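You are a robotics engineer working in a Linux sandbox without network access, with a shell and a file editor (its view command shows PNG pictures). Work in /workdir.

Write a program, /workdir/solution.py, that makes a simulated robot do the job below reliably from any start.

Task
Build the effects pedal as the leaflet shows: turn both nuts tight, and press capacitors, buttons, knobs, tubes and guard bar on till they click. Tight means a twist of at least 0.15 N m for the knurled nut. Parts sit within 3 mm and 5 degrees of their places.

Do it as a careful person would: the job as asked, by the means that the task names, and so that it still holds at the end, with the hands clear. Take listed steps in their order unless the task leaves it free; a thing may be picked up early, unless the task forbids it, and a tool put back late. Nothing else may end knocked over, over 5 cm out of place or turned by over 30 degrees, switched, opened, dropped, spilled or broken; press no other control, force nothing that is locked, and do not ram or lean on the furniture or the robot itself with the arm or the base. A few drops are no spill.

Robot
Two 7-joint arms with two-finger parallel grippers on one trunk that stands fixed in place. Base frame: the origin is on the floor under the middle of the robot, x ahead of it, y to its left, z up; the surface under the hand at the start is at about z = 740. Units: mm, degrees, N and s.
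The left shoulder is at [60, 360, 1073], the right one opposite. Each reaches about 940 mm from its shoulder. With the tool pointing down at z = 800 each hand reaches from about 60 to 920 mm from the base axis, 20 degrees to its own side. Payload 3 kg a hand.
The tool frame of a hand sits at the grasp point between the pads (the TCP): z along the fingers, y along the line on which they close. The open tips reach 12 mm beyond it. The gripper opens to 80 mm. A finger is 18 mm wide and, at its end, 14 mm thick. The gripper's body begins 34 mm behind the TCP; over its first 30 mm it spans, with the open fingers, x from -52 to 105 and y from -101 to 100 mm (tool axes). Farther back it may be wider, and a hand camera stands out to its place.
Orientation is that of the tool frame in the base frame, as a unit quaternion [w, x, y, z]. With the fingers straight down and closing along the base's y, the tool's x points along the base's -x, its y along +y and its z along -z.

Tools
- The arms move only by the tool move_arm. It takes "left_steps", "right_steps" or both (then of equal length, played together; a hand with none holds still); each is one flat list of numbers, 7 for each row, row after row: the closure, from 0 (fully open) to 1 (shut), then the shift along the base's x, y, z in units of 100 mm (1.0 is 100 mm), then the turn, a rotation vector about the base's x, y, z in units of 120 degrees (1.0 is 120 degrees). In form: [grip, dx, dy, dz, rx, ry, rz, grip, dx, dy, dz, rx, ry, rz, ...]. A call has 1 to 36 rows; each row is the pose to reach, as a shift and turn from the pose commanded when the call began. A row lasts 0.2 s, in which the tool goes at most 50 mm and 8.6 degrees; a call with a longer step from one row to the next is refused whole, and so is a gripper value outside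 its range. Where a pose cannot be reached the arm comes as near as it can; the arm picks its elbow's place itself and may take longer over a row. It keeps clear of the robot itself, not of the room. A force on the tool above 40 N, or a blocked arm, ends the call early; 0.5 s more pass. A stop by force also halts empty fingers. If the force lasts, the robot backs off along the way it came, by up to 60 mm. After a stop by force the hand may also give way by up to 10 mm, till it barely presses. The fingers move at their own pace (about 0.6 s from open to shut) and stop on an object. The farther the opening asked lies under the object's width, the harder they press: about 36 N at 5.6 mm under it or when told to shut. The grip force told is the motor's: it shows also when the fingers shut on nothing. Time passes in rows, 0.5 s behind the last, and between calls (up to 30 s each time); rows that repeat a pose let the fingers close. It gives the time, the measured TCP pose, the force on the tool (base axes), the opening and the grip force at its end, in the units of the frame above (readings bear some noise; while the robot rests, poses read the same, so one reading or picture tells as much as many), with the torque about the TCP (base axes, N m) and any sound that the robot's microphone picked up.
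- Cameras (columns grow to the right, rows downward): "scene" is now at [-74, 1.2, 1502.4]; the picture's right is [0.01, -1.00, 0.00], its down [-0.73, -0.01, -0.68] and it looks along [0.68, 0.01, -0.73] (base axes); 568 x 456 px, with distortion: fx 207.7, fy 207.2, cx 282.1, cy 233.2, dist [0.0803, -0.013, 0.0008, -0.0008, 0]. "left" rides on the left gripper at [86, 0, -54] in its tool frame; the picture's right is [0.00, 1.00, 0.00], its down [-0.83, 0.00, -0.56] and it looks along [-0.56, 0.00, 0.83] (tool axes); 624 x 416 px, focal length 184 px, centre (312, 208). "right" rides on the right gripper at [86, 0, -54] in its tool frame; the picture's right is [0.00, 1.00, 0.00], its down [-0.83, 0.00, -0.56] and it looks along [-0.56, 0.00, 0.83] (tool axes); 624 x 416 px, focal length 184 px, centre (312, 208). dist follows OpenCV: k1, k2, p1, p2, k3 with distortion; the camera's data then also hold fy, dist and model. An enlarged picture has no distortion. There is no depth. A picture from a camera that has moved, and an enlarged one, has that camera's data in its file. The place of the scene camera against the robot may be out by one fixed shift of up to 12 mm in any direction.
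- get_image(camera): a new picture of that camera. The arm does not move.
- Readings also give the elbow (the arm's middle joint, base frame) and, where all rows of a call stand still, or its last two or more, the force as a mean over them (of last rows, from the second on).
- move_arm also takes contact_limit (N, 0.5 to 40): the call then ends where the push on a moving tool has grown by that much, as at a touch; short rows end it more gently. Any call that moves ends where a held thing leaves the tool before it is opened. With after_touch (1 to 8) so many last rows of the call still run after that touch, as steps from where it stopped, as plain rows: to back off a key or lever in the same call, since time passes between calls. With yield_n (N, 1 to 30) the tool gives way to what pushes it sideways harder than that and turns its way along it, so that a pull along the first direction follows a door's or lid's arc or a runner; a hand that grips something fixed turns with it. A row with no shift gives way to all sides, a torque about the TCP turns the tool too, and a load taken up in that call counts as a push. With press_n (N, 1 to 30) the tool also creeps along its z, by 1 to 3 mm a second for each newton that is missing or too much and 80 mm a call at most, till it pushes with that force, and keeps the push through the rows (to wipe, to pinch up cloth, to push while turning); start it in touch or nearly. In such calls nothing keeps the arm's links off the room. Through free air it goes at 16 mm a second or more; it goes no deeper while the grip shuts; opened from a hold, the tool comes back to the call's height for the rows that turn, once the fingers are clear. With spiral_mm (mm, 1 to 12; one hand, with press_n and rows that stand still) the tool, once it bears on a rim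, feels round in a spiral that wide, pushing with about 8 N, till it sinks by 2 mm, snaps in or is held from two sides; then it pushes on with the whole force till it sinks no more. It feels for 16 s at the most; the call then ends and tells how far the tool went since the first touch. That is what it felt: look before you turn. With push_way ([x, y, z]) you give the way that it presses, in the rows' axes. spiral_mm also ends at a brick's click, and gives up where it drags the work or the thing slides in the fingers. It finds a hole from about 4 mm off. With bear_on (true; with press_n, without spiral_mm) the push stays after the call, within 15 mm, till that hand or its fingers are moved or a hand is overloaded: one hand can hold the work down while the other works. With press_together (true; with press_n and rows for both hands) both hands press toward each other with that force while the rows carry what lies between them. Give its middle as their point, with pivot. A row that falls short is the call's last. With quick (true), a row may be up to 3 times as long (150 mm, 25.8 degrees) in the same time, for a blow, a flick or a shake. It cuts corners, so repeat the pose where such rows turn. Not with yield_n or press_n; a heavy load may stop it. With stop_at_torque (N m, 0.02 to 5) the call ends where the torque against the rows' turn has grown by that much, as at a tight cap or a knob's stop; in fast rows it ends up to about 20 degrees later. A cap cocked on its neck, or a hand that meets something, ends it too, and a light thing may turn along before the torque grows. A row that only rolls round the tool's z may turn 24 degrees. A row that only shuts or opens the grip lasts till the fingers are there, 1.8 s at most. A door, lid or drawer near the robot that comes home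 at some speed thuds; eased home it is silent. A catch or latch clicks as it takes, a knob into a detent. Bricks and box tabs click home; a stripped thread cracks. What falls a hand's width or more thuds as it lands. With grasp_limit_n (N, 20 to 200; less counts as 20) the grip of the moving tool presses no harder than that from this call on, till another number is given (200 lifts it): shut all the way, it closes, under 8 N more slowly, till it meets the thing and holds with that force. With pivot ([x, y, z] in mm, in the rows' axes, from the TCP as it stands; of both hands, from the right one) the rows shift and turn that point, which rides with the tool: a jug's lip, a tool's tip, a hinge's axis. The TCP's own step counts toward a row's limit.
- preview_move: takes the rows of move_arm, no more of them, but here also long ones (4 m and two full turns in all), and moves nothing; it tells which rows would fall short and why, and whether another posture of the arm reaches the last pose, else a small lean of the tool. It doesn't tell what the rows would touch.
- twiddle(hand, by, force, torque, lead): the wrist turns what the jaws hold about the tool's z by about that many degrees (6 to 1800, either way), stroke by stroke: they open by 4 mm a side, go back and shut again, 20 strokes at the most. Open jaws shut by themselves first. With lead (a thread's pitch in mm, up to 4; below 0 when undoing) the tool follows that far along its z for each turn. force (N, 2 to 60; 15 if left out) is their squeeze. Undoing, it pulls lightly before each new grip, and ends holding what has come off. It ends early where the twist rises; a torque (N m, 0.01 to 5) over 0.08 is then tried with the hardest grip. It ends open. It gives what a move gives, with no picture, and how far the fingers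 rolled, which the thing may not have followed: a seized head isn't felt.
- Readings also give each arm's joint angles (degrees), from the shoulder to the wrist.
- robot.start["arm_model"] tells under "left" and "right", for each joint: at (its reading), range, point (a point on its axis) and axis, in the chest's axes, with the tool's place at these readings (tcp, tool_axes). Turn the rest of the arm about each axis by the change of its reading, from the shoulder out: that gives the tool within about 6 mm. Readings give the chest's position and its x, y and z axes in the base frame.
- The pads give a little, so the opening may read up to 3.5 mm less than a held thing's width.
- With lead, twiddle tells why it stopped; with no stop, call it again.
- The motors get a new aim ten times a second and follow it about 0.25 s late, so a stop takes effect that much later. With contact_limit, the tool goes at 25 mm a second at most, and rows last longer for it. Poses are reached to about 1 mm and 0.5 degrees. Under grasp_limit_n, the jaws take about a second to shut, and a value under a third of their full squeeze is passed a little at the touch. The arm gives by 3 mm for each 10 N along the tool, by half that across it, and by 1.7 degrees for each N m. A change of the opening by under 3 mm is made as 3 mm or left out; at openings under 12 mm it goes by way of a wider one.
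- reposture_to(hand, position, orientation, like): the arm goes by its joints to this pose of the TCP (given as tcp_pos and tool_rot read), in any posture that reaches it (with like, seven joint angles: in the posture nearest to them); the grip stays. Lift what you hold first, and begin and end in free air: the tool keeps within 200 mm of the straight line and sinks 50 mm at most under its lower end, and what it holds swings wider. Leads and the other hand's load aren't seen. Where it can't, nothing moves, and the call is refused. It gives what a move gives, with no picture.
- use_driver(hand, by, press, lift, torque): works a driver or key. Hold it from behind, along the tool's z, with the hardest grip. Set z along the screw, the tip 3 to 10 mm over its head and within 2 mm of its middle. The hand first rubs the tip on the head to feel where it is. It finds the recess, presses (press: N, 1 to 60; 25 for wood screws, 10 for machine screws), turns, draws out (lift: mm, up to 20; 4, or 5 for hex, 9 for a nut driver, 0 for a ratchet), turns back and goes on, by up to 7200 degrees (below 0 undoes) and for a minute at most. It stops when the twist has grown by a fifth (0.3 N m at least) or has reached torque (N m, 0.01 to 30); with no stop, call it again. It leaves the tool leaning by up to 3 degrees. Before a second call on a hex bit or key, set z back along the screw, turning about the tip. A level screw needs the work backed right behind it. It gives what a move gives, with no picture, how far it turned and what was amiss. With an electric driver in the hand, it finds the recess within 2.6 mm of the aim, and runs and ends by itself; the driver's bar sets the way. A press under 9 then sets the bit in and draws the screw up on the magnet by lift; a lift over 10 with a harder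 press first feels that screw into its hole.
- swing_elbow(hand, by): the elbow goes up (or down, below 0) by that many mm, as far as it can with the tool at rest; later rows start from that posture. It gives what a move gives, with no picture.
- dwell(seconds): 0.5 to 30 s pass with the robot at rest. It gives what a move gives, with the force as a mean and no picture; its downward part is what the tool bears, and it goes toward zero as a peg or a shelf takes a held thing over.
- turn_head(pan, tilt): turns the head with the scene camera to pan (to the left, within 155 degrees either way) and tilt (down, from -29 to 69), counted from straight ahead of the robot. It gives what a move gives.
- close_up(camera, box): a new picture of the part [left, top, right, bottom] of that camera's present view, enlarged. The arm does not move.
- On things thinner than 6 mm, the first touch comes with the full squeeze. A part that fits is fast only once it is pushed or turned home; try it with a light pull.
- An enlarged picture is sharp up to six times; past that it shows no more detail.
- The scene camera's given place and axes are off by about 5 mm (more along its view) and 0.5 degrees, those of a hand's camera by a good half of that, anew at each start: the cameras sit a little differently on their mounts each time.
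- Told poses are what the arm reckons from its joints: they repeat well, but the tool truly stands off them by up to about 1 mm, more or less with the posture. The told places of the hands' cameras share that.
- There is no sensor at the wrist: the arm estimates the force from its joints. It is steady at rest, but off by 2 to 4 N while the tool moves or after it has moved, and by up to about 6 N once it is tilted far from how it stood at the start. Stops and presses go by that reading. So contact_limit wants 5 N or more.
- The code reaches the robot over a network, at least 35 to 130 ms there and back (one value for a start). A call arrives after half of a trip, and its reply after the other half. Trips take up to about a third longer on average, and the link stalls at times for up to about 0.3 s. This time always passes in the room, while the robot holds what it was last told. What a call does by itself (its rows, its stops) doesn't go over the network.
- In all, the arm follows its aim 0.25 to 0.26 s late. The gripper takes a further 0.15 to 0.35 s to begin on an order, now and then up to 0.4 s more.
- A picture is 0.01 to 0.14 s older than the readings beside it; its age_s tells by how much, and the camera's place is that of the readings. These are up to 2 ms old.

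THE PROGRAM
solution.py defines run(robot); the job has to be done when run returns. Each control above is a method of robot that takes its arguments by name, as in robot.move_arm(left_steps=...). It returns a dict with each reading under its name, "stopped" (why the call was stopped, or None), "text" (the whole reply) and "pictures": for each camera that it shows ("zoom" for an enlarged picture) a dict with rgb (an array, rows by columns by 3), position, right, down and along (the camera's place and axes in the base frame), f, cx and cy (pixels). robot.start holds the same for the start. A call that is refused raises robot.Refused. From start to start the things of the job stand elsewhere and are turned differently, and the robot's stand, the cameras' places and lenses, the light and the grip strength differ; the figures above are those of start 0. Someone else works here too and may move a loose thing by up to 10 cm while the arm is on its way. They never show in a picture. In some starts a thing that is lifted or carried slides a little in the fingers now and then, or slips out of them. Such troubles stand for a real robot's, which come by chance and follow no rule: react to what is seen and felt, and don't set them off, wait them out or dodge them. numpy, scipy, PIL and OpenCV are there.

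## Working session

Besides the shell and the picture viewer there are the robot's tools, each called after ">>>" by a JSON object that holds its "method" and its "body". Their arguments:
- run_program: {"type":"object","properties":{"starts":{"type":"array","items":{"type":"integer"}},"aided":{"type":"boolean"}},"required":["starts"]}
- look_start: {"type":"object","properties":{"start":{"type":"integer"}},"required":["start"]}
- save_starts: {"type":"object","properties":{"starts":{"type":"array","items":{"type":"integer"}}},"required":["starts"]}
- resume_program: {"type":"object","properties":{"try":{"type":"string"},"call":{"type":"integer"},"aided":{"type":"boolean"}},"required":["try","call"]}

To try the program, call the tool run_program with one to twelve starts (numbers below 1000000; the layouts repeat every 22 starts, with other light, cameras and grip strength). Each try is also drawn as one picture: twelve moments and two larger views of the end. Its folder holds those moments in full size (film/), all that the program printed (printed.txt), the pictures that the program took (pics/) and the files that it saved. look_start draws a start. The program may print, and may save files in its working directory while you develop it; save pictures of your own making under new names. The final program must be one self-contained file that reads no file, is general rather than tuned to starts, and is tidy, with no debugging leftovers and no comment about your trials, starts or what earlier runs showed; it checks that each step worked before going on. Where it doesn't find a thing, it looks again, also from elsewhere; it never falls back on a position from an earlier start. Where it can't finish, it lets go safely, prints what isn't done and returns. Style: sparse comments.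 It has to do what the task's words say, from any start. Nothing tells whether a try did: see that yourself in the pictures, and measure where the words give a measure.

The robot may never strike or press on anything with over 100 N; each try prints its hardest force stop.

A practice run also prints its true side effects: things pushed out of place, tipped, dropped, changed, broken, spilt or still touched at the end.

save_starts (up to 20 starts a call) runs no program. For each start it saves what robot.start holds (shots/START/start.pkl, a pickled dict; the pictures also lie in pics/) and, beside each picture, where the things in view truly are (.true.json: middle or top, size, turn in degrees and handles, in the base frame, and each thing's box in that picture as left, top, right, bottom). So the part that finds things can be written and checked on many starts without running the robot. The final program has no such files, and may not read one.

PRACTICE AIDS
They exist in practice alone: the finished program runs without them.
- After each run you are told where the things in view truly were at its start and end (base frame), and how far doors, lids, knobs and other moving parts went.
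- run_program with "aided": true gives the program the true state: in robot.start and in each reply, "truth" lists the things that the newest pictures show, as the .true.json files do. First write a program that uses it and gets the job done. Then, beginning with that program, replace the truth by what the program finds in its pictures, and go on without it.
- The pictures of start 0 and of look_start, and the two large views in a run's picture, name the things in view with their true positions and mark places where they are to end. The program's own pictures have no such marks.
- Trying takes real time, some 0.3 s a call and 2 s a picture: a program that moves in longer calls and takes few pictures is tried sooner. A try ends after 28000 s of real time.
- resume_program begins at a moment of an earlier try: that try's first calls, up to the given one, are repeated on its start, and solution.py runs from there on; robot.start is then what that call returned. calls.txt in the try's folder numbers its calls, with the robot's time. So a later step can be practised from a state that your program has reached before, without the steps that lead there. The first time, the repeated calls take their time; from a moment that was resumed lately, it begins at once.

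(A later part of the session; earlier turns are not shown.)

```bash
cd /workdir; cat src/70_job.py | head -300
```

```text
# ---------------------------------------------------------------- handling parts


class Handler(Watcher):
    """Picks parts up, passes them from hand to hand and puts them down."""

    def lower(self, arm, goal, way):
        """Goes gently along a way to the goal; gives how far short of it a touch stopped the hand."""
        arm.move(goal, step=3, contact_limit=7)
        return float((goal.p - arm.pose.p) @ way)

    def take(self, arm, thing, grasp):
        opening = arm.opening
        width = arm.grip(0)
        if not grasp.least < width < grasp.width + 3:
            if width < 3:
                self.bench.mistakes.append((thing.kind, thing.pose.p))
            arm.grip(opening)
            raise Lost(f"the fingers shut at {width:.0f} mm on the {thing.kind.name}")
        arm.load, arm.grasp, arm.balks = thing, grasp, 0
        arm.in_hand = aligned(thing.kind, arm.pose.inv @ thing.pose, grasp.hold.inv)
        arm.in_hand.p[1] -= (arm.in_hand @ grasp.hold.p)[1]

    def let_go(self, arm, gap):
        thing, arm.load = arm.load, None
        thing.pose = arm.pose @ arm.in_hand
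        self.bench.things.append(thing)
        arm.grip(arm.grasp.width + (4 if arm.grasp.in_holes else gap))

    def pick(self, thing, reach):
        arm, up = reach.arm, reach.grasp.way_out(reach.tool)
        arm.opening = reach.opening
        self.go(arm, reach.tool.shifted(HOVER * up))
        before, shown = thing.pose, self.landmark(thing)
        hidden_share = self.bench.screened(shown.points, arm.pose @ EYE, [thing, shown])
        there = hidden_share > 0.3 or self.update(thing, [arm.look(shown.points, 10)], 6)
        if not there or norm(before.gap(thing.pose)[:3]) > 7 or norm(before.gap(thing.pose)[3:]) > 12:
            if thing.setbacks < 2:
                raise Trouble(f"the {thing.kind.name} seems to have moved")
            thing.pose = before
        tool = thing.pose @ before.inv @ reach.tool
        clear = min(HOVER - 5, thing.bounds[1][2] - (tool @ finger_points(0))[:, 2].min() + 4)
        arm.move(tool.shifted(HOVER * up), step=10)
        arm.approach(tool.shifted((10 if reach.grasp.in_holes else clear) * up), -up)
        short = self.lower(arm, tool, -up)
        log('pick', thing.kind.name, arm.name, 'short', short, arm.pose.gap(tool))  #DEV
        if short > 3:
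            arm.failures.append(reach.tool)
            raise Lost(f"the fingers met something beside the {thing.kind.name}")
        self.take(arm, thing, reach.grasp)
        self.bench.things.remove(thing)
        arm.origin, up = arm.pose @ arm.in_hand, up if shown is thing else Z
        arm.move(arm.pose.shifted(10 * up), step=5)
        arm.move(tool.shifted(HOVER * up), step=12)

    def put_down(self, arm, pose):
        thing = arm.load
        self.go(arm, pose.shifted(HOVER * Z) @ arm.in_hand.inv)
        self.sight_load(arm)
        tool = pose @ arm.in_hand.inv
        arm.approach(tool.shifted(12 * Z))
        self.lower(arm, tool.shifted(-0.8 * Z), -Z)
        self.let_go(arm, 8)
        if arm.grasp.tipped is not None and self.landmark(thing) is thing:
            thing.pose = at_rest(thing.kind, thing.pose, self.bench)
        thing.inspected = False
        arm.move(arm.pose.shifted(HOVER * arm.grasp.way_out(arm.pose)), step=12)

    def set_aside(self, arm, onward=None):
        """Puts the load down on a free spot, or else back where it came from. The bar rather goes into its stand."""
        bench, thing, grasp = self.bench, arm.load, arm.grasp
        back = arm.origin and best_reach(bench, [(arm, grasp, 0)], alike(thing.kind, arm.origin), [4], [thing])
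        spot = back if back and thing.kind is BAR and back.pose.axis[2] > 0.9 else None
        spot = spot or onward and putting(bench, arm, grasp, thing, onward) or putting(bench, arm, grasp, thing) or back
        if not spot:
            raise Trouble(f"there is no place for the {thing.kind.name}")
        self.put_down(arm, spot.pose)

    def put_straight_down(self, arm):
        """The last resort for a load that can't be taken anywhere."""
        name = arm.load.kind.name
        self.lower(arm, Pose((*arm.pose.p[:2], self.bench.level), arm.pose.R), -Z)
        self.let_go(arm, 8)
        arm.move(arm.pose.shifted(HOVER * arm.grasp.way_out(arm.pose)), step=12)
        raise Lost(f"the {name} had to be put down where it was")

    def carry(self, thing, onward=None, bench=None):
        """Moves a part to a better place, if there is a way to; tells whether there was."""
        reach = fetching(self.bench, self.arms, thing)
        if upset(thing):
            onward = None if thing.kind.round else lambda pose: fetching(self.bench, self.arms, Thing(thing.kind, pose))
        spot = reach and putting(bench or self.bench, reach.arm, reach.grasp, thing, onward)
        log('CARRY', thing.kind.name, reach and (reach.arm.name, round(float(reach.cost), 1), reach.opening, round(angle(reach.tool.axis, -Z))), 'to', spot and spot.pose.p)  #DEV
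        if spot:
            self.pick(thing, reach)
            self.put_down(reach.arm, spot.pose)
            thing.carried = True
        return bool(spot)

    def hand_over(self, giver, grasp):
        """The giver holds the part out aslant, beside the pedal, and the other hand takes it by its top."""
        taker, thing = self.rig.other(giver), giver.load
        y = self.base.pose.p[1]
        centre = vec(590, y - 150 * np.sign(y), self.bench.level + 140)
        yaw = 0 if thing.kind is BAR else 90 * giver.side
        wanted = Pose(centre, turn(X, 45 * giver.side) @ downward(yaw)) @ grasp.hold.inv
        self.go(giver, min((wanted @ Pose(R=turn(Z, a)) @ giver.grasp.hold for a in (0, 180)), key=lambda t: t.axis[2]))
        self.sight_load(giver)
        thing.pose = aligned(thing.kind, giver.pose @ giver.in_hand, wanted)
        out, depth = thing.pose.axis, 18 if thing.kind is BAR else thing.kind.half
        taker.opening = grasp.width + 14
        self.travel(taker, (thing.pose @ grasp.hold).shifted((depth + 72) * out))
        try:
            taker.move((thing.pose @ grasp.hold).shifted((depth + 22) * out), step=15)
            picture = taker.look(thing.points, 8)
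            model = BAR if thing.kind is BAR else thing.kind.untoned
            fit = Fit(model, thing.pose, [picture], (1.5, 1.5, 1.5, 1, 1, 1), (3, 2, 1.2, 0.8, 0.5))
            log('handover', picture.id, fit.quality, fit.seen, thing.pose.gap(fit.pose), true_of(thing.kind.name, fit.pose.p))  #DEV
            if fit.quality > 0.35:
                thing.pose = aligned(thing.kind, fit.pose, thing.pose)
            tool = thing.pose @ grasp.hold
            taker.approach(tool.shifted((depth + 3) * out), -out)
            self.lower(taker, tool, -out)
            taker.move(tool)
            self.take(taker, thing, grasp)
        except Trouble:
            taker.move(taker.pose.shifted(70 * out), step=15)
            raise
        giver.load = None
        taker.origin = next((stood(stand) for stand in self.bench.of(STAND) if thing.kind is BAR), None)
        giver.grip(giver.grasp.width + 36)
        giver.move(giver.pose.shifted(-70 * giver.pose.axis - 15 * out), step=20)
        self.park(giver)
        return taker

    def free_hands(self):
        """Lifts the hands clear, and puts down what they hold."""
        for arm in self.arms:
            if room(self.bench, arm.pose, arm.width) < 10:
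                way = arm.grasp.way_out(arm.pose) if arm.grasp else rise(arm.pose)
                arm.move(arm.pose.shifted(HOVER * way), step=10)
        for arm in self.arms:
            if arm.load:
                arm.balks += 1
                if arm.balks > 2:
                    self.put_straight_down(arm)
                self.set_aside(arm)


# ---------------------------------------------------------------- fitting parts

PRESS = 35
ON_FLATS = 21.9  # the opening under which the pads lie on a nut's flats


class Fitter(Handler):
    """Takes a held part into its seat and makes it fast."""

    def planner(self, thing):
        seats = [self.place(seat) for seat in self.seats if seat.kind is thing.kind and not seat.thing]
        return Planner(self.bench, self.arms, thing, seats)

    @property
    def clicked(self):
        return "snap" in self.rig.heard or "click" in self.rig.heard

    def peek(self, arm, tool, target):
        """A pose near the tool's from which the camera looks down past the load onto the target."""
        back = -unit(tool.R[:, 0] * vec(1, 1, 0))
        P, options = target + grid((-30, 0, 30), (-30, 0, 30), [0]), []
        for shift, height in grid((0, 30, 60, 90, 120, 150), (30, 60, 90, 130)):
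            pose = tool.shifted(shift * back + height * Z)
            eye = pose @ EYE
            load = pose @ arm.in_hand
            cost = (arm.strain(pose) + angle(eye - target, Z) / 10 + norm(pose.p - tool.p) / 50
                    + 10 * hidden(load.inv @ P, load.inv @ eye, arm.load.kind.solids, -3).mean()
                    + 10 * np.mean((P - eye) @ back < -0.15 * (eye[2] - target[2])))
            options.append((cost + 20 * ramp(self.leeway(arm, pose), 12, 4), pose))
        return min(options, key=lambda option: option[0])[1]

    def line_up(self, arm):
        """Brings the load just over a seat; gives that seat and how the part is turned in it."""
        kind = arm.load.kind
        reach = self.planner(arm.load).seating(arm, arm.grasp)
        if not reach:
            raise Trouble(f"the {arm.name} hand can't bring the {kind.name} to its place")
        seat = min((s for s in self.seats if s.kind is kind and not s.thing), key=lambda s: norm(self.place(s).p - reach.pose.p))
        attitude = self.place(seat).inv @ reach.pose

        def over():
            return (self.place(seat) @ attitude).shifted((seat.entry + 12) * Z) @ arm.in_hand.inv

        self.go(arm, self.peek(arm, over(), self.place(seat).p))
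        pictures = [self.look_at_pedal(arm)]
        if not self.sight_pedal(pictures):
            raise Lost("the pedal is not where it was")
        self.sight_load(arm)
        self.travel(arm, over())
        self.sight_load(arm)
        if kind is not COVER:
            pictures.append(self.look_at_pedal(arm))
            if not self.sight_pedal(pictures, 0):
                raise Lost("the pedal is not where it was")
        host = self.member(seat.host)
        fit = self.sight_member(host, pictures, (0.5, 0.5, 0.05, 0.02, 0.02, 0.3))
        if fit.quality > 0.5:
            host.pose = fit.pose
        return seat, attitude

    def enter(self, arm, seat, place):
        """Lowers the load into its seat. Where it lands on a rim, lifts it and tries the likeliest place that is left."""
        places, height, play, landings = level_shifts(4, 0.2), seat.entry + 1.5, seat.play, []
        off = ((places + seat.bias * unit(arm.pose.R[:, 0] * vec(1, 1, 0))) ** 2).sum(1)
        prior = np.exp(-off / (2 * 0.75 ** 2)) + 0.04 * np.exp(-off / (2 * 1.8 ** 2))
        catch = ramp(np.linalg.norm(places[:, None] - places, axis=2), seat.catch, 0.45 * seat.catch)
        for _ in range(round(16 / seat.catch)):
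            odds = prior * np.prod([1 - 0.9 * catch[k] for k, level in landings if level >= play], 0)
            tool = place @ arm.in_hand.inv
            aim = tool.shifted(places[(catch @ odds).argmax()])
            arm.approach(aim.shifted(height * Z))
            self.rig.heard = ""
            self.lower(arm, aim.shifted(-3 * Z), -Z)
            miss = arm.pose.p - tool.p
            log('lower', seat.kind.name, miss, self.clicked, 'aim', (aim.p - tool.p)[:2])  #DEV
            if self.clicked or miss[2] < play:
                return miss[2] > -2.7 or self.clicked
            landings.append((np.linalg.norm((places - miss)[:, :2], axis=1).argmin(), miss[2]))
            height = min(miss[2], seat.entry) + 1.5
            arm.move(arm.pose.shifted(4 * Z), step=4)
            if seat.kind is BAR:  # it rolls at each touch, and only the rim tells how low it hangs
                play = max(play, min(miss[2] - 3, 11))
                arm.move(tool.shifted((seat.entry + 12) * Z), step=8)
                self.sight_load(arm)
        return False

    def press(self, arm, bottom):
        """Pushes straight down in steps, then rocks a little, till it clicks or the hand is down at the bottom."""
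        start = aim = arm.pose.p
        sways = [0 * X] * 3 + [2 * way for way in (X, -X, Y, -Y)]
        for _ in range(24):
            if self.clicked or not sways or arm.pose.p[2] < bottom:
                break
            lacking = PRESS - arm.force[2]
            step = 0.8 * (start + sways[0] - arm.pose.p)
            step[2] = -np.clip(0.7 * lacking, -3, 3)
            if lacking < 3:
                sways.pop(0)
            reply = arm.play([arm.pose.shifted(step)] * 2)
            aim = arm.pose.p if reply["stopped"] else aim + step
            log('pressed', arm.force, arm.pose.p - start, 'aim', aim - start, self.clicked)  #DEV
        if aim is not start:
            arm.move(arm.pose.shifted(arm.pose.p - aim), step=6)

    def insert(self, arm, seat, place):
        """Takes the load into its seat, and presses on it if it is to click; tells whether it went in."""
        entered = self.enter(arm, seat, place)
        if entered and seat.snaps:
            self.press(arm, (place @ arm.in_hand.inv).p[2] - 3)
        return entered

    def take_back_nut(self, arm):
        """A nut that slides down its stem and meets no thread is upside down, which pictures don't tell."""
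        nut = arm.load
        arm.move(arm.pose.shifted(HOVER * Z), step=6)
        self.set_aside(arm)
        nut.pose, nut.felt = flipped(nut.pose), True
        raise Trouble("the nut was upside down")

    def seat_load(self, arm):
        """Brings the load into a seat and lets go of it; gives that seat."""
        thing = arm.load
        for _ in range(2):
            seat, attitude = self.line_up(arm)
            try:
                inserted = self.insert(arm, seat, self.place(seat) @ attitude)
            except Lost as slip:
                thing.pose = (self.place(seat) @ attitude).shifted(0.6 * seat.entry * Z)
                self.bench.things.append(thing)
                raise Trouble(str(slip)) from slip
            if inserted and thing.kind is NUT and (arm.pose @ arm.in_hand).p[2] < self.place(seat).p[2] + 3:
                self.take_back_nut(arm)
            if inserted:
                self.let_go(arm, 10 if thing.kind is NUT else 4.4)
                thing.pose, thing.fixed, seat.thing = self.place(seat) @ attitude, True, thing
                return seat
            log('RETRY')  #DEV
            arm.move(arm.pose.shifted((seat.entry + 10) * Z), step=6)
        raise Trouble(f"the {thing.kind.name} does not go into its place")

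    def run_down(self, arm, p, step):
        """One stroke on the nut under the hand, with a light grip; tells whether the nut stopped and the pads rode up on it."""
        opening, stopped = arm.opening, False
        arm.roll(p + 1.8 * Z, 130)
        widths = [arm.grip(0, squeeze=20)]
        for off in range(130 - step, -131, -step):
            arm.roll(p + (1.8 - (130 - off) / 360) * Z, off)
            widths.append(arm.width)
            if stopped := widths[-1] > min(widths) + 0.7:
```

```bash
cd /workdir; cat src/70_job.py | tail -n +301
```

```text
                break
        arm.grip(opening)
        log('nut stroke', widths, arm.pose.p - p, DEV['nut'](self, arm, p, step))  #DEV
        return stopped

    def wring(self, arm, p):
        """Turns the stopped nut with the full grip till its flats force the pads apart; tells whether it came to that.
        The squeeze times the width of a flat is more than the twist that is asked for."""
        opening, on_flats, tight = arm.opening, 0, False
        arm.roll(p + 2 * Z, 50)
        arm.grip(0)
        widths = [arm.width]  #DEV
        for _ in range(18):
            on_flats += arm.width < ON_FLATS
            if tight := on_flats > 6 or on_flats > 1 and arm.width > ON_FLATS:
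                break
            arm.play([(arm.pose @ Pose(R=turn(Z, 5))).shifted(-0.25 * Z)] * 2)
            widths.append(arm.width)  #DEV
        log('F', arm.force)  #DEV
        arm.grip(opening)
        log('nut stroke HARD', widths, arm.pose.p - p, DEV['nut'](self, arm, p, 5))  #DEV
        return tight

    def tighten(self, arm, p):
        return any(self.run_down(arm, p, step) for step in [260] * 8 + [26] * 4) and self.wring(arm, p)

    def press_home(self, arm, tool):
        """Presses a part that stands in its seat with the shut fingertips; tells whether it clicked."""
        self.rig.heard = ""
        self.lower(arm, tool.shifted(-5 * Z), -Z)
        self.press(arm, tool.p[2] - 5)
        log('PRESS HOME', arm.pose.p - tool.p, self.clicked)  #DEV
        return self.clicked

    def shown_at(self, thing, arm, sides):
        """The pose in which pictures show a part that has just been let go, or None if it is not about its seat."""
        pictures = [self.look_at_pedal(arm)]
        if not self.sight_pedal(pictures):
            self.relocate_pedal()
        for aside in (0, *sides):
            if aside:
                side = bearing(pictures[0].camera.p - thing.pose.p) + aside
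                pictures.append(self.view(self.outline, 190, 4, [side], self.pedal))
                self.sight_pedal(pictures)
            fit = self.sight_member(thing, pictures, (0.7, 0.7, 4, 2, 2, 2))
            if fit.quality > 0.45:
                return fit.pose
        return None

    def check(self, arm, seat, fast):
        """Lifts the hand off a part, and judges it by its looks and by whether it felt fast."""
        thing, seat.done = seat.thing, seat.snaps and fast
        arm.move(arm.pose.shifted((HOVER + 20) * arm.grasp.way_out(arm.pose)), step=12)
        DEV['tag'] = 'done'  #DEV
        shown = self.shown_at(thing, arm, () if seat.done else (70, -70))
        off = shown and thing.pose.gap(shown)
        there = norm(off[:3]) < 2.5 and norm(off[3:]) < 3 if shown else thing.kind is NUT
        seat.done = seat.done or there and (fast or seat.snaps and seat.tries > 0 and off[2] < 1)
        seat.tries += 1
        log('DONE' if seat.done else 'NOT DONE', thing.kind.name, true_of(thing.kind.name, thing.pose.p), 't', DEV['t'])  #DEV
        if seat.done and not seat.snaps and thing.kind is not NUT:
            thing.pose = shown
        upright = shown and norm(off[:2]) < 2.5 and norm(off[3:]) < 6
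        started = seat.snaps and seat.tries < 2 and (upright or not shown) or thing.kind is NUT and (upright or fast)
        if not seat.done and not started:
            thing.pose, thing.fixed, seat.thing, seat.tries = shown or thing.pose, False, None, 0
            raise Trouble(f"the {thing.kind.name} does not sit in its place")

    def mount(self, arm):
        seat = self.seat_load(arm)
        fast = self.clicked or not seat.snaps
        if seat.kind is NUT:
            fast = self.tighten(arm, vec(*arm.pose.p[:2], (seat.thing.pose @ seating_grasps(NUT)[0].hold).p[2]))
        self.check(arm, seat, fast)

    def finish(self, seat):
        """Goes back to a part that is in its seat but not yet fast."""
        thing = seat.thing
        grasps = (seating_grasps if seat.kind is NUT else pressing_grasps)(seat.kind)
        reach = best_reach(self.bench, [(arm, grasp, grasp.cost) for arm in self.arms for grasp in grasps],
                           alike(seat.kind, thing.pose), own=thing)
        if not reach:
            raise Trouble(f"no hand gets at the {seat.kind.name}")
        arm, hold = reach.arm, thing.pose.inv @ reach.tool
        arm.grasp, arm.opening = reach.grasp, reach.opening
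        self.go(arm, reach.tool.shifted(HOVER * Z))
        if not self.sight_pedal([self.look_at_pedal(arm)]):
            raise Lost("the pedal is not where it was")
        tool = thing.pose @ hold
        arm.approach(tool.shifted((seat.entry + 3) * Z))
        if seat.kind is NUT:
            fast = self.lower(arm, tool.shifted(1.5 * Z), -Z) < 3 and self.tighten(arm, tool.p)
        else:
            fast = self.press_home(arm, tool)
        self.check(arm, seat, fast)


# ---------------------------------------------------------------- the job


class Job(Fitter):
    """Works through the leaflet, and gets over what comes between."""

    def __init__(self, robot):
        super().__init__(robot)
        self.current, self.misses = None, Counter()

    def loose(self, kind):
        return [thing for thing in self.bench.of(kind) if not thing.fixed]

    def on_pedal(self, thing):
        return bool((abs(self.base.pose.inv @ thing.pose.p)[:2] < BASE.deck.hi[:2]).all())

    def advance(self, kind):
        """Takes one part of a kind a stage further, if one is left: to its seat, or to where it can be taken for it."""
        seats = [seat for seat in self.seats if seat.kind is kind and not seat.done]
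        started = next((seat for seat in seats if seat.thing), None)
        if started and started.tries > 3:
            raise Stuck(f"the {kind.name} does not become fast")
        if started:
            self.finish(started)
        elif seats:
            self.bring(kind)
        return bool(seats)

    def bring(self, kind):
        if not self.loose(kind):
            self.misses[kind] += 1
            raise (Lost if self.misses[kind] < 3 else Stuck)(f"no {kind.name} is to be found")
        thing = self.current = min(self.loose(kind), key=lambda t: t.setbacks - t.score - t.inspected / 2 - 3 * self.on_pedal(t))
        planner = self.planner(thing)
        if not thing.inspected:
            self.inspect(thing)
        reach = planner.pick(thing.pose)
        log('PLAN', kind.name, thing.pose.p, reach and (reach.arm.name, round(float(reach.cost), 1), reach.opening), 't', DEV['t'])  #DEV
        awkward = not reach or reach.cost > AWKWARD and not thing.carried and kind is not BAR
        if awkward and self.carry(thing, planner.pick):
            return
        if not reach:
            return self.make_room(thing)
        arm, lying = reach.arm, planner.lying(thing.pose)
        self.pick(thing, reach)
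        if lying:
            arm = self.hand_over(arm, planner.taking(self.rig.other(arm))[0])
        if planner.seating(arm, arm.grasp):
            self.mount(arm)
        else:
            self.set_aside(arm, planner.pick)

    def make_room(self, thing):
        """Moves away a neighbour that keeps the hands from a part."""
        def gap(other):
            return other.distance(thing.points).min()

        def in_the_way(others):
            return fetching(self.bench.with_things(t for t in self.bench.things if t not in others), self.arms, thing)

        near = [t for t in self.bench.things if t is not thing and not t.fixed and gap(t) < 100]
        if near and in_the_way(near):
            berth = self.bench.with_things([*self.bench.things, obstacle(Post(40, (-10, 10)), Pose(thing.pose.p), 42)])
            for other in sorted(near, key=lambda t: (not in_the_way([t]), t.kind.big, gap(t))):
                self.current = other
                self.inspect(other)
                if self.carry(other, bench=berth):
                    return
        self.current = thing
        raise Trouble(f"there is no way to take the {thing.kind.name}")

    def grown(self, thing):
        """The bench with the pedal as it will be when it is the part's turn, and a little nearer to the part."""
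        things = [t for t in self.bench.things if t not in self.pedal and (t.fixed or t.kind.round or t.kind is BAR)]
        hosts = {BASE: self.base.pose.shifted(4 * unit((thing.pose.p - self.base.pose.p) * vec(1, 1, 0)))}
        things.append(Thing(BASE, hosts[BASE]))
        for seat in self.seats[:max(k for k, s in enumerate(self.seats) if s.kind is thing.kind)]:
            hosts[seat.kind] = hosts[seat.host] @ seat.place
            things.append(Thing(seat.kind, hosts[seat.kind]))
        return self.bench.with_things(things)

    def endangered(self, thing):
        """Whether a small part lies so close to the pedal that the hands couldn't get at it later."""
        if not thing.kind.round or thing.fixed or self.base.distance(thing.points).min() > 100:
            return False
        reach = fetching(self.grown(thing), self.arms, thing)
        return not reach or reach.cost > 12

    def clear_around(self):
        """Moves away one endangered part; tells whether there was one."""
        for thing in [t for t in self.bench.things if not t.cleared and t.setbacks < 2]:
            thing.cleared = not self.endangered(thing)
            if not thing.cleared:
                log('CLEAR', thing.kind.name, thing.pose.p)  #DEV
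                self.current = thing
                self.inspect(thing)
                grown = self.grown(thing)
                self.carry(thing, bench=grown.with_things({*grown.things, *self.bench.things}))
                thing.cleared = True
                return True
        return False

    def persist(self, step, kind, tries):
        """Repeats a step while it finds work. After a trouble frees the hands, and looks round if things have moved."""
        stale = None
        for _ in range(tries):
            self.current = None
            try:
                self.free_hands()
                if stale:
                    self.survey(stale)
                    stale = None
                if not step():
                    return True
            except Trouble as trouble:
                print(f"Setback: {trouble}.")
                log('TROUBLE', trouble)  #DEV
                DEV['troubles'] = DEV.get('troubles', 0) + 1  #DEV
                if DEV['troubles'] > 9 and step != self.withdraw: raise Stuck('too many troubles')  #DEV
                if isinstance(trouble, Lost):
                    stale = self.current.kind if self.current else stale or kind
                if self.current:
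                    self.current.setbacks, self.current.inspected = self.current.setbacks + 1, False
            except (AttributeError, TypeError, ValueError, IndexError, KeyError, NameError, StopIteration, cv2.error):  #DEV
                log('BUG', __import__('traceback').format_exc())  #DEV
        return False

    def work(self):
        if not self.persist(self.set_up, None, 3):
            raise Stuck("the pedal's base is not to be found")
        dump_bench(self)  #DEV
        for kind, count in Counter(seat.kind for seat in self.seats).items():
            if kind in (BOARD, COVER):
                self.persist(self.clear_around, kind, 10)
            if not self.persist(lambda: self.advance(kind), kind, 6 + 7 * count):
                raise Stuck(f"the {kind.name} could not be fitted")

    def withdraw(self):
        for arm in self.arms:
            self.park(arm)


def run(robot):
    job = Job(robot)
    DEV['job'] = job  #DEV
    try:
        job.work()
    except Stuck as reason:
        print(f"Stopped: {reason}.")
    job.persist(job.withdraw, None, 6)
    missing = [seat.kind.name for seat in job.seats if not seat.done]
    print("Not done: " + ", ".join(missing) if missing else "The pedal is built.")
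```

```bash
cd /workdir; cat src/65_watch.py; cat src/60_moves.py; cat src/05_dev.py
```

```text
# ---------------------------------------------------------------- keeping track

# Places for the hands to look from: ahead of the pedal, to its side, above it, and their yaw.
STATIONS = ((-65, 170, 310, 0), (90, 230, 260, 0), (-150, 60, 290, -20), (20, 330, 280, -50))


class Watcher(Mover):
    """Keeps the picture of the bench up to date."""

    def __init__(self, robot):
        super().__init__(robot)
        self.seats = leaflet_steps()
        self.base = None

    @property
    def pedal(self):
        return [self.base] + [seat.thing for seat in self.seats if seat.thing]

    @property
    def outline(self):
        return np.concatenate([thing.points for thing in self.pedal])

    def member(self, kind):
        return next(thing for thing in self.pedal if thing.kind is kind)

    def place(self, seat):
        return self.member(seat.host).pose @ seat.place

    def pedal_model(self, shown=None):
        """The whole pedal in the frame of its base; with the edges of just one part, if that is given."""
        members = [(thing, self.base.pose.inv @ thing.pose) for thing in self.pedal]
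        return Model([Placed(solid, pose) for thing, pose in members for solid in thing.kind.opaque],
                     lambda eye: [moved(np.concatenate(thing.kind.edges(pose.inv @ eye)), pose)
                                  for thing, pose in members if shown in (None, thing)])

    def move_pedal(self, pose):
        for thing in self.pedal[1:]:
            thing.pose = pose @ (self.base.pose.inv @ thing.pose)
        self.base.pose = pose

    def look_at_pedal(self, arm):
        picture = arm.look(self.outline, 4)
        if arm.load:
            picture.blinds.append((arm.pose @ arm.in_hand, arm.load.kind.solids))
        return picture

    def sight_pedal(self, pictures, radius=6):
        """Takes the pedal's place from pictures; tells whether they show it."""
        model, step, swivel = self.pedal_model(), 2 if radius < 20 else 4, min(radius, 42)
        pose = Pose((*self.base.pose.p[:2], self.bench.level), turn(Z, bearing(self.base.pose.R[:, 0])))
        poses = [pose.nudged(vec(0, 0, 0, 0, 0, yaw)) for yaw in np.arange(-swivel, swivel + 1, 1.5 * step)]
        starts = [pose, sweep(model, poses, pictures, level_shifts(radius, step), step)[0]]
        fit = max((Fit(model, start, pictures, (4, 4, 0.3, 0.1, 0.1, 3), (1.5 * step, 2, 1.2, 0.8, 0.6)) for start in starts),
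                  key=lambda f: f.quality)
        log('pedal', [p.id for p in pictures], fit.quality, fit.seen, self.base.pose.gap(fit.pose), 'z', fit.pose.p[2] - self.bench.level)  #DEV
        if fit.quality > 0.4:
            self.move_pedal(fit.pose)
        return fit.quality > 0.4 or radius < 18 and self.sight_pedal(pictures, 18)

    def relocate_pedal(self):
        for sides, radius in ((None, 18), (None, 130), ([90, 270], 130)):
            if self.sight_pedal([self.view(self.outline, 200 + radius, radius, sides, self.pedal)], radius):
                return
        raise Trouble("the pedal is nowhere to be seen")

    def sight_member(self, thing, pictures, spread):
        """Where one part of the pedal shows, given the place of the rest."""
        model, relative = self.pedal_model(thing), self.base.pose.inv @ thing.pose
        own = Model([Placed(solid, relative.inv) for solid in model.opaque],
                    lambda eye: [moved(e, relative.inv) for e in model.edges(relative @ eye)], chrome=thing.kind.chrome)
        fit = Fit(own, thing.pose, pictures, spread, (2.5, 1.5, 0.9, 0.6) if spread[2] > 1 else (1.2, 0.8, 0.6))
        log('member', thing.kind.name, fit.quality, fit.seen, thing.pose.gap(fit.pose))  #DEV
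        return fit

    def sight_load(self, arm):
        """Takes the load's place between the pads from a picture; it may have slid down or swung."""
        kind, tool = arm.load.kind, arm.pose
        if kind is BAR and abs(arm.in_hand.R[0, 1]) > 0.9 and abs(arm.in_hand.R[2, 2]) > 0.6:
            return self.sight_collar(arm)
        model, expected = kind.untoned if kind.size < 75 else kind, tool @ arm.in_hand
        picture = arm.look(expected @ kind.points, 8)

        def fitted(pose, swivel):
            spread = (3, 3, 3, 4, 4, 4) if kind.big else (1, 0.4, 1, 0.3, swivel, 0.3)
            spread = (1, 0.1, 1, 3, 2, 0.3) if kind is BAR else spread
            return Fit(model, tool.inv @ pose, [picture], spread, (2, 1.2, 0.8, 0.5), held=True)

        fit = fitted(expected, 0.5)
        log('load', picture.id, kind.name, fit.quality, fit.seen, arm.in_hand.gap(aligned(kind, fit.pose, arm.in_hand)), true_of(kind.name, (tool @ fit.pose).p))  #DEV
        if fit.quality < 0.75:
            turns, pivot = [turn(tool.R[:, 1], a) for a in (0, -6, 6, -12, 12, -20, 20, -30, 30)], tool.p
            if kind is BAR:
                turns += [turn(np.cross(expected.R[:, 0], tool.R[:, 1]), a) for a in range(-39, 40, 3)]
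                pivot = expected @ (arm.in_hand.inv.p * vec(0, 1, 1))
            swung = [Pose(pivot, R) @ Pose(-pivot) @ expected for R in turns]
            slides = grid(np.arange(0, 10, 1.2), (-1.5, 0, 1.5)) @ vec(-rise(tool), np.cross(rise(tool), tool.R[:, 1]))
            starts = sweep(model, swung, [picture], slides, 1.6)[:len(swung) // 3]
            slid = max((fitted(pose, 2) for pose in starts), key=lambda f: f.quality)
            if slid.quality > max(fit.quality + 0.2, 0.55 if kind is BAR else 0.7):
                fit = slid
                log('SLID', fit.quality, fit.seen, arm.in_hand.gap(aligned(kind, fit.pose, arm.in_hand)), true_of(kind.name, (tool @ fit.pose).p))  #DEV
        if fit.quality > 0.55:
            arm.in_hand = aligned(kind, fit.pose, arm.in_hand)

    def sight_collar(self, arm):
        """The bar hangs end-on to the camera; the collar of its near leg shows how far it has rolled and slid."""
        pose = arm.pose @ arm.in_hand
        eye = pose.inv @ (arm.pose @ EYE)
        centre, ring = vec(0, 58 * np.sign(eye[1]), -29), rim(1, 0, ANY, n=48)[:, 0]
        ring = ring[~hidden(centre + 4.9 * ring, eye, BAR.solids[:3], 0)]
        shifts = grid(np.arange(-10, 10.1, 0.25), np.arange(-6, 6.1, 0.25), [0])
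        picture = arm.look(pose @ centre, 25)

        def grey(r):
            uv = picture.project(pose @ (centre + shifts[:, None] + r * ring))
            return picture.sample(uv, picture.greyness)[..., 0].mean(1) / 100

        merit = (grey(4.4) + grey(5.1)) / 2 - (2 * grey(3.2) + grey(6.3)) / 3
        across, along, _ = shifts[merit.argmax()]
        log('collar', picture.id, merit.max(), across, along, true_of('guard bar', pose @ (-9 * Z)))  #DEV
        if merit.max() > 0.33:
            arm.in_hand = arm.in_hand @ Pose((0, along, 19), turn(Y, -np.degrees(across / 48))) @ Pose(-19 * Z)

    def set_camera(self, arm):
        """Learns how the camera sits on the hand from where it shows the open pads."""
        picture = arm.look(arm.pose @ grid((-9, 9), (-55, 55), (-7, 12)), 4)
        picture.blinds, model, steps = (), pad_model(arm.width), np.arange(-8, 8.1, 1.25)
        start = sweep(model, [picture.tool], [picture], grid(steps, steps, steps), 1.25)[0]
        fit = Fit(model, start, [picture], (4, 4, 4, 0.2, 0.2, 0.2), (1.5, 1, 0.6, 0.5))
        log('pads', arm.name, fit.quality, picture.tool.gap(fit.pose))  #DEV
        if fit.quality > 0.75:
            arm.mount.pose = fit.pose.inv @ picture.camera
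        return fit.quality > 0.75

    def level_camera(self, arm):
        """Turns the camera about the pads till the base lies level; gives the base's pose."""
        tools = [Pose(self.base.pose.p + vec(-back, arm.side * aside, 200) - R @ EYE, R)
                 for back, aside, lean, yaw in grid((55, 90, 130), (0, 50), (0, -15), (0, -25, -50))
                 for R in [turn(Z, yaw * arm.side) @ turn(Y, lean) @ DOWN]]
        tools.sort(key=lambda tool: arm.strain(tool) + angle(tool @ EYE - self.base.pose.p, Z) / 10)
        for tool in tools[:9:4]:
            self.go(arm, tool)
            if self.set_camera(arm):
                break
        picture = arm.look(self.base.points, 18)
        start = locate(BASE, self.base.pose.p, [picture], self.bench, 20).pose
        fit = Fit(BASE, start, [picture], (5, 5, 5, 1.5, 1.5, 2), (4, 3, 2, 1.2, 0.8, 0.6))
        if fit.quality < 0.4:
            raise Lost("the base is not where it seemed to be")
        tool = picture.tool.p
        level = Pose(tool, swing(fit.pose.axis, Z)) @ Pose(-tool)
        arm.mount.pose = picture.tool.inv @ level @ picture.camera
        log('level', arm.name, fit.quality, (level @ fit.pose).p, rotvec(level.R))  #DEV
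        return level @ fit.pose

    def find_base(self):
        for x, y in ((480, 200), (620, 180), (380, 260), (560, 330)):
            found = []
            for arm in self.arms:
                self.travel(arm, Pose((x, arm.side * y, self.bench.level + 330), downward(0)))
            for arm in self.arms:
                picture = arm.look(grid((x - 110, x + 360), (-220, 220), [self.bench.level]))
                if not arm.mount.cast.any():
                    arm.mount.cast = mat_tint(picture, self.bench.cells[::6, ::6].reshape(-1, 3))
                found += View([picture], self.bench).sightings(BASE, 4)
            log('find', [(round(t.score, 2), t.pose.p.round()) for t in found])  #DEV
            if found and best(found).score > 0.4:
                return best(found)
        raise Trouble("the pedal's base is nowhere to be seen")

    def set_up(self):
        """Finds the pedal's base, learns the cameras from it, and maps the bench around it."""
        self.base = self.find_base()
        self.bench.things = [self.base]
        poses = [self.level_camera(arm) for arm in self.arms]
        self.base.pose = poses[0].toward(poses[1], 0.5)
        self.bench = bench = Bench(self.base.pose.p.copy())
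        bench.things, tiles, wide = [self.base], [], []
        for arm, pictures in self.overview(*STATIONS[0]):
            tiles.append(pictures)
            wide.append(arm.look(arm.pose @ grid([0], (-900, 900), [0])))
            arm.mount.cast = mat_tint(wide[-1], bench.middle + grid(range(-130, 131, 10), range(-250, 251, 10), [0]))
        bench.things.append(find_leaflet(bench, wide))
        find_mat(bench, [View(pictures, bench, 0) for pictures in tiles])
        views = [View(pictures, bench) for pictures in tiles]
        wanted = {STAND: 1} | Counter(seat.kind for seat in self.seats if seat.kind is not BAR)
        take_stock(bench, views, wanted)
        bench.things += find_holders(bench, views)
        self.search(wanted, wanted, STATIONS[1:])

    def overview(self, ahead, aside, height, yaw):
        """Each arm with its pictures of its half of the bench."""
        x, y, z = middle = self.bench.middle
        for arm in self.arms:
            tool = Pose((np.clip(x + ahead, 330, 780), y + arm.side * aside, z + height), downward(yaw * arm.side))
            if np.isfinite(arm.strain(tool)):
                arm.opening = 80
                self.go(arm, tool)
                yield arm, [arm.look(middle + grid(xs, arm.side * vec(*ys), [0]))
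                            for xs in ((-240, -5), (-35, 215)) for ys in ((-60, 180), (150, 400))]

    def rounds(self, stations):
        """Views of the bench from one place after another; in between, views on and around the pedal."""
        for k, station in enumerate(stations):
            yield [View(pictures, self.bench) for _, pictures in self.overview(*station)]
            for side in (180, 90, 270, 0) if k == 1 else ():
                pictures = [self.view(self.outline, 210, 45, [side], self.pedal)]
                top = [thing for thing in self.pedal if thing.kind.deck][-1]
                yield [View(pictures, self.bench), View(pictures, self.bench, on=top)]

    def search(self, wanted, needed, stations):
        """Looks for the wanted things till those of the needed kinds are all found."""
        rounds = self.rounds(stations)
        log('stock', *[f'{t.kind.name[:5]} {t.score:.2f} {t.pose.p.round()}' for t in self.bench.things if not t.fixed])  #DEV
        while any(sum(thing.sure for thing in self.bench.of(kind)) < wanted[kind] for kind in needed):
            views = next(rounds, None)
            if views is None:
                return self.bench.mistakes.clear()
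            take_stock(self.bench, views, wanted)
            log('stock', *[f'{t.kind.name[:5]} {t.score:.2f} {t.pose.p.round()}' for t in self.bench.things if not t.fixed])  #DEV

    def survey(self, needed):
        """Finds the pedal and the loose parts afresh, above all those of one kind."""
        self.relocate_pedal()
        wanted = {STAND: 1} | Counter(seat.kind for seat in self.seats)
        doubted = [Thing(BAR, bar.pose, SURE) for bar in self.bench.of(BAR) if not bar.fixed and needed is not BAR]
        self.bench.things = [thing for thing in self.bench.things if thing.fixed] + doubted
        self.search(wanted, [needed], STATIONS)

    def landmark(self, thing):
        """What shows best where a thing is: for the bar its stand, as long as it is in there."""
        stands = self.bench.of(STAND) if thing.kind is BAR and thing.pose.axis[2] > 0.9 else []
        return next((stand for stand in stands if norm(stood(stand).p - thing.pose.p) < 12), thing)

    def blinded(self, picture, own):
        """The picture, less what other things hide."""
        picture.blinds = [*picture.blinds, *((t.pose, t.kind.opaque) for t in self.bench.things
                                             if t.kind.big and t not in own and t.kind.edges)]
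        return picture

    def update(self, thing, pictures, radius=8):
        """Takes a thing's place from close pictures; tells whether they show it."""
        shown = self.landmark(thing)
        pictures = [self.blinded(picture, [thing, shown]) for picture in pictures]
        seen = refine(shown, pictures, self.bench, radius)
        log('see', thing.kind.name, [p.id for p in pictures], seen.score, seen.pose.p, shown.pose.gap(aligned(seen.kind, seen.pose, shown.pose)), 'tilt', angle(seen.pose.axis, Z), true_of(thing.kind.name, seen.pose.p))  #DEV
        rivals = (BUTTON, CREAM_KNOB) if thing.kind is NUT and not thing.inspected else ()
        if seen.score < FAINT or any(refine(Thing(kind, seen.pose), pictures, self.bench).score > max(seen.score, 0.68)
                                     for kind in rivals):
            return False
        shown.pose = aligned(shown.kind, seen.pose, shown.pose)
        if shown is not thing:
            thing.pose = aligned(BAR, stood(shown), thing.pose)
        return True

    def inspect(self, thing):
        """Makes sure of a thing from close by: where it lies, which end is its top, and what lies next to it."""
        kind, bench = thing.kind, self.bench
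        own = [thing, self.landmark(thing)]
        distance, thing.inspected = 130 + 0.9 * kind.size, False

        def telling(angles):
            return [bearing(s * thing.pose.axis) + 90 * (kind is TUBE) + a for s in SIDES for a in angles]

        def see(pictures, radius):
            if not self.update(thing, pictures, radius):
                bench.mistakes.append((kind, thing.pose.p))
                raise Lost(f"the {kind.name} is not where it was seen")
            thing.pose, clarity = right_way_round(thing, pictures)
            log('marks', clarity, thing.pose.axis)  #DEV
            return clarity > 0.5

        lying = kind.round and kind is not NUT and abs(thing.pose.axis[2]) < 0.6
        pictures = [self.view(thing.points, distance, 14 if kind.big else 32, telling((-25, 25)) if lying else None, own)]
        clear = see(pictures, 10)
        tilted = not lies_flat(thing, bench, 8 if kind.big else 3)
        if not clear or (tilted or kind is BAR) and own[1] is thing:
            first = bearing(pictures[0].camera.p - thing.pose.p)
            sides = [first - 80, first + 80] if clear else [a for a in telling((-30, 0, 30)) if abs(wrap(a - first)) > 40]
            pictures.append(self.view(thing.points, distance, 25, sides, own))
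            see(pictures, 8)
        for other in bench.things:
            if other not in own and not other.fixed and other.kind is not BAR and other.distance(thing.points).min() < 45:
                fit = Fit(other.kind, other.pose, pictures[:1], (2, 2, 0.5, 2, 2, 3), (2.5, 1.5, 1))
                if fit.quality > 0.55 and fit.seen > 0.4:
                    other.pose = fit.pose
        thing.inspected = True


# ---------------------------------------------------------------- getting about

TABLE = 740


class Mover:
    """Takes the hands through free air."""

    def __init__(self, robot):
        self.rig = Rig(robot)
        self.arms = self.rig.arms
        self.bench = Bench(vec(600, 0, TABLE + TRAY))

    def leeway(self, arm, tool):
        """By how much the hand and its load would be clear of the bench and the other hand."""
        bench, other = self.bench, self.rig.other(arm)
        opening = arm.width if arm.load else arm.opening
        P = tool @ np.vstack([BODY, finger_points(round(opening))])
        least = room(bench, tool, opening, [arm.load])
        if arm.load:
            load = tool @ arm.in_hand @ arm.load.kind.points
            least = min(least, bench.over_floor(load).min(), bench.clearance(load, [arm.load]).min())
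            P = np.vstack([P, load])
        if norm(other.pose.p - tool.p) < 420:
            P = other.pose.inv @ P
            least = min(least, *(solid.distance(P).min() - 10 for solid in hand_solids(other.width) + wrist_solids()))
        return least

    def routes(self, arm, goal):
        start, level = arm.pose, self.bench.level
        yield [goal]
        for back in (0, 70, 150):
            for height in (0, 120, 170, 240):
                top = max(start.p[2], goal.p[2], level + height)
                a, b = (Pose((*pose.p[:2], top), pose.R) for pose in (start, goal))
                yield [a, b, goal] if not back else [a, a.shifted(-back * X), b.shifted(-back * X), b, goal]
                if back:
                    yield [a, arm.between(a, b, [0.5])[0].shifted(back * (X if a.p[0] + b.p[0] < 800 else -X)), b, goal]

    def route(self, arm, goal):
        enough = min(14, self.leeway(arm, arm.pose) - 0.5, self.leeway(arm, goal) - 0.5)
        best = -np.inf, None
        for stops in self.routes(arm, goal):
            least, path = np.inf, arm.path(stops, 14)
            for pose in path:
                ends = min(norm(pose.p - arm.pose.p), norm(pose.p - goal.p))
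                least = min(least, self.leeway(arm, pose) - max(enough, min(ends / 5, 14)),
                            (arm.slack(pose) + 5) / 5, (520 - arm.slack(pose)) / 5)
                if least <= best[0]:
                    break
            best = max(best, (least, stops), key=lambda option: option[0])
            if least >= 0:
                break
        if best[0] < 0: log('tight route', best[0], enough)  #DEV
        return best[1]

    def reached(self, arm, goal):
        if arm.move(*self.route(arm, goal), step=32 if arm.load else 45):
            return True
        if "force" in (self.rig.state["stopped"] or ""):
            raise Lost(f"the {arm.name} hand met something on its way")
        return norm(arm.pose.p - goal.p) < 30 and arm.move(goal, step=20)

    def free_fingers(self, arm):
        """Lifts an empty hand, its fingers still, till they have room to open or shut."""
        opening, arm.opening = arm.opening, arm.width
        poses = [arm.pose.shifted(height * rise(arm.pose)) for height in range(0, 100, 15)]
        pose = next((pose for pose in poses if finger_room(self.bench, pose) > 3), poses[0])
        if pose is not poses[0]:
            arm.move(pose, step=15)
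        arm.opening = opening

    def travel(self, arm, goal):
        if not arm.load and abs(arm.opening - arm.width) > 3:
            self.free_fingers(arm)
        if self.reached(arm, goal):
            return
        if abs(arm.wound) > 150:
            arm.move(arm.pose @ Pose(R=turn(Z, 25 * np.sign(arm.wound))))
        if arm.twisted:
            self.park(arm)
        if self.reached(arm, goal):
            return
        arm.failures.append(goal)
        raise Trouble(f"the {arm.name} arm did not get to its place")

    def park(self, arm):
        if not arm.parked:
            goal = Pose((550, arm.side * 560, self.bench.level + 220), downward(0))
            arm.move(*self.route(arm, goal))
            if arm.twisted and norm(arm.pose.p - goal.p) < 150:
                arm.untwist()
                arm.move(goal)
            arm.parked = norm(arm.pose.p - goal.p) < 50

    def go(self, arm, goal):
        self.park(self.rig.other(arm))
        self.travel(arm, goal)

    def vantage(self, points, distance, sides=None, own=(), arms=None):
        """An arm and a pose from which its camera sees the points well; from one of some sides, if they are given."""
        centre, options = points.mean(0), []
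        for arm in arms or self.arms:
            for side in range(0, 360, 20):
                off = min((abs(wrap(side - wanted)) for wanted in sides), default=0) if sides else 0
                for slope, scale in grid((42, 55, 70), (1, 1.25, 1.6)):
                    eye = centre + scale * distance * turn(heading(side - 90), slope) @ heading(side)
                    for lean in (0, 15):
                        R = turn(heading(side + 90), lean) @ downward(side + 180)
                        tool = Pose(eye - R @ EYE, R)
                        cost = (arm.strain(tool) + off / 12 + 4 * (scale - 1) + abs(slope - (45 if sides else 58)) / 14
                                + 1.5 * arm.parked + norm(tool.p - arm.pose.p) / 400 + lean / 15)
                        options.append((cost, arm, tool, eye))
        best = np.inf, None, None
        for cost, arm, tool, eye in sorted(options, key=lambda option: option[0]):
            if cost >= best[0]:
                break
            if not arm.load and finger_room(self.bench, tool) > 12:
                cost += 12 * self.bench.screened(points, eye, own) + 2 * arm.dread(tool)
                best = min(best, (cost, arm, tool), key=lambda option: option[0])
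        if not best[1]:
            raise Trouble("no place to look from")
        return best[1:]

    def view(self, points, distance, margin, sides=None, own=(), arms=None):
        arm, tool = self.vantage(points, distance, sides, own, arms)
        arm.opening = 80
        self.go(arm, tool)
        return arm.look(points, margin)
import time, pickle, numpy as np
DEV = dict(log=None, n=0, pics=[], tag='', t0=time.time(), truth=None, t=0)
def log(*a):
    if DEV['log'] is None: DEV['log'] = open('log.txt', 'w') if DEV.get('live') else __import__('sys').stdout
    with np.printoptions(precision=1, suppress=True, linewidth=200):
        print(*[round(float(x), 2) if isinstance(x, (float, np.floating)) else x for x in a], file=DEV['log'], flush=True)
def note_call(tool, args, r):
    DEV['n'] += 1
    if r.get('truth'): DEV['truth'] = r['truth']
    DEV['t'] = r.get('t', DEV['t'])
    if tool == 'close_up': return
    h = args.get('hand') or ('left' if 'left_steps' in args else 'right')
    extra = [l[:170] for l in r['text'].split('\n') if not l.startswith(('left_', 'right_', 'chest', 'head', 't:', 'stops so far')) and 'joints allow' not in l]
    opt = {k: v for k, v in args.items() if not k.endswith('steps') and k not in ('hand', 'position', 'orientation', 'like')}
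    log(f"  .{DEV['n']} {tool[:4]} {h[0]}", r.get(h + '_tcp_pos'), 'F', r.get(h + '_contact_force'), 'w', r.get(h + '_width'), 'j', [int(v) for v in r.get(h + '_joint angles', [])], opt or '', *extra)
def note_picture(p, arm):
    p.id = len(DEV['pics'])
    DEV['pics'].append(dict(n=DEV['n'], tag=DEV['tag'], hand=arm.name, tool=(p.tool.p, p.tool.R), cam=(p.mount.pose.p, p.mount.pose.R), cast=p.mount.cast,
        arms=[((a.pose.p, a.pose.R), a.width) for a in arm.rig.arms], truth=DEV['truth'],
        loads=[a.load and (a.load.kind.name, a.in_hand.p.copy(), a.in_hand.R.copy()) for a in arm.rig.arms],
        things=[(t.kind.name, t.pose.p, t.pose.R, t.fixed) for t in DEV['job'].bench.things if t.kind.edges], level=DEV['job'].bench.level))
    DEV['tag'] = ''
    pickle.dump(DEV['pics'], open('index.pkl', 'wb'))
def true_of(name, near):
    ts = [t for t in DEV['truth'] or [] if name.split()[-1] in t['name'] and (name.split()[0] in t['name'])]
    if not ts: return ''
    t = min(ts, key=lambda t: np.linalg.norm(np.array(t['centre']) - near))
    return f"TRUE d {(np.array(t['centre']) - near).round(1)} tilt {t['tilt']} yaw {t['yaw']}"
def dump_bench(job):
    b = job.bench
    pickle.dump(dict(middle=b.middle, mat=(b.mat.p, b.mat.R), half=b.half, bare=np.packbits(b.bare), things=[(t.kind.name, t.pose.p, t.pose.R, t.kind.solids[0].__dict__ if t.kind.name == 'obstacle' else None) for t in b.things]), open('bench.pkl', 'wb'))
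def nut_yaw(job, arm, p, step):
    if step == 260 or not DEV['truth']: return ''
    arm.look(p, 20)
    return 'YAW', [t['yaw'] for t in DEV['truth'] if 'base' in t['name'] or 'nut' in t['name'] and np.linalg.norm(np.array(t['centre']) - p) < 25]
DEV['nut'] = nut_yaw
```

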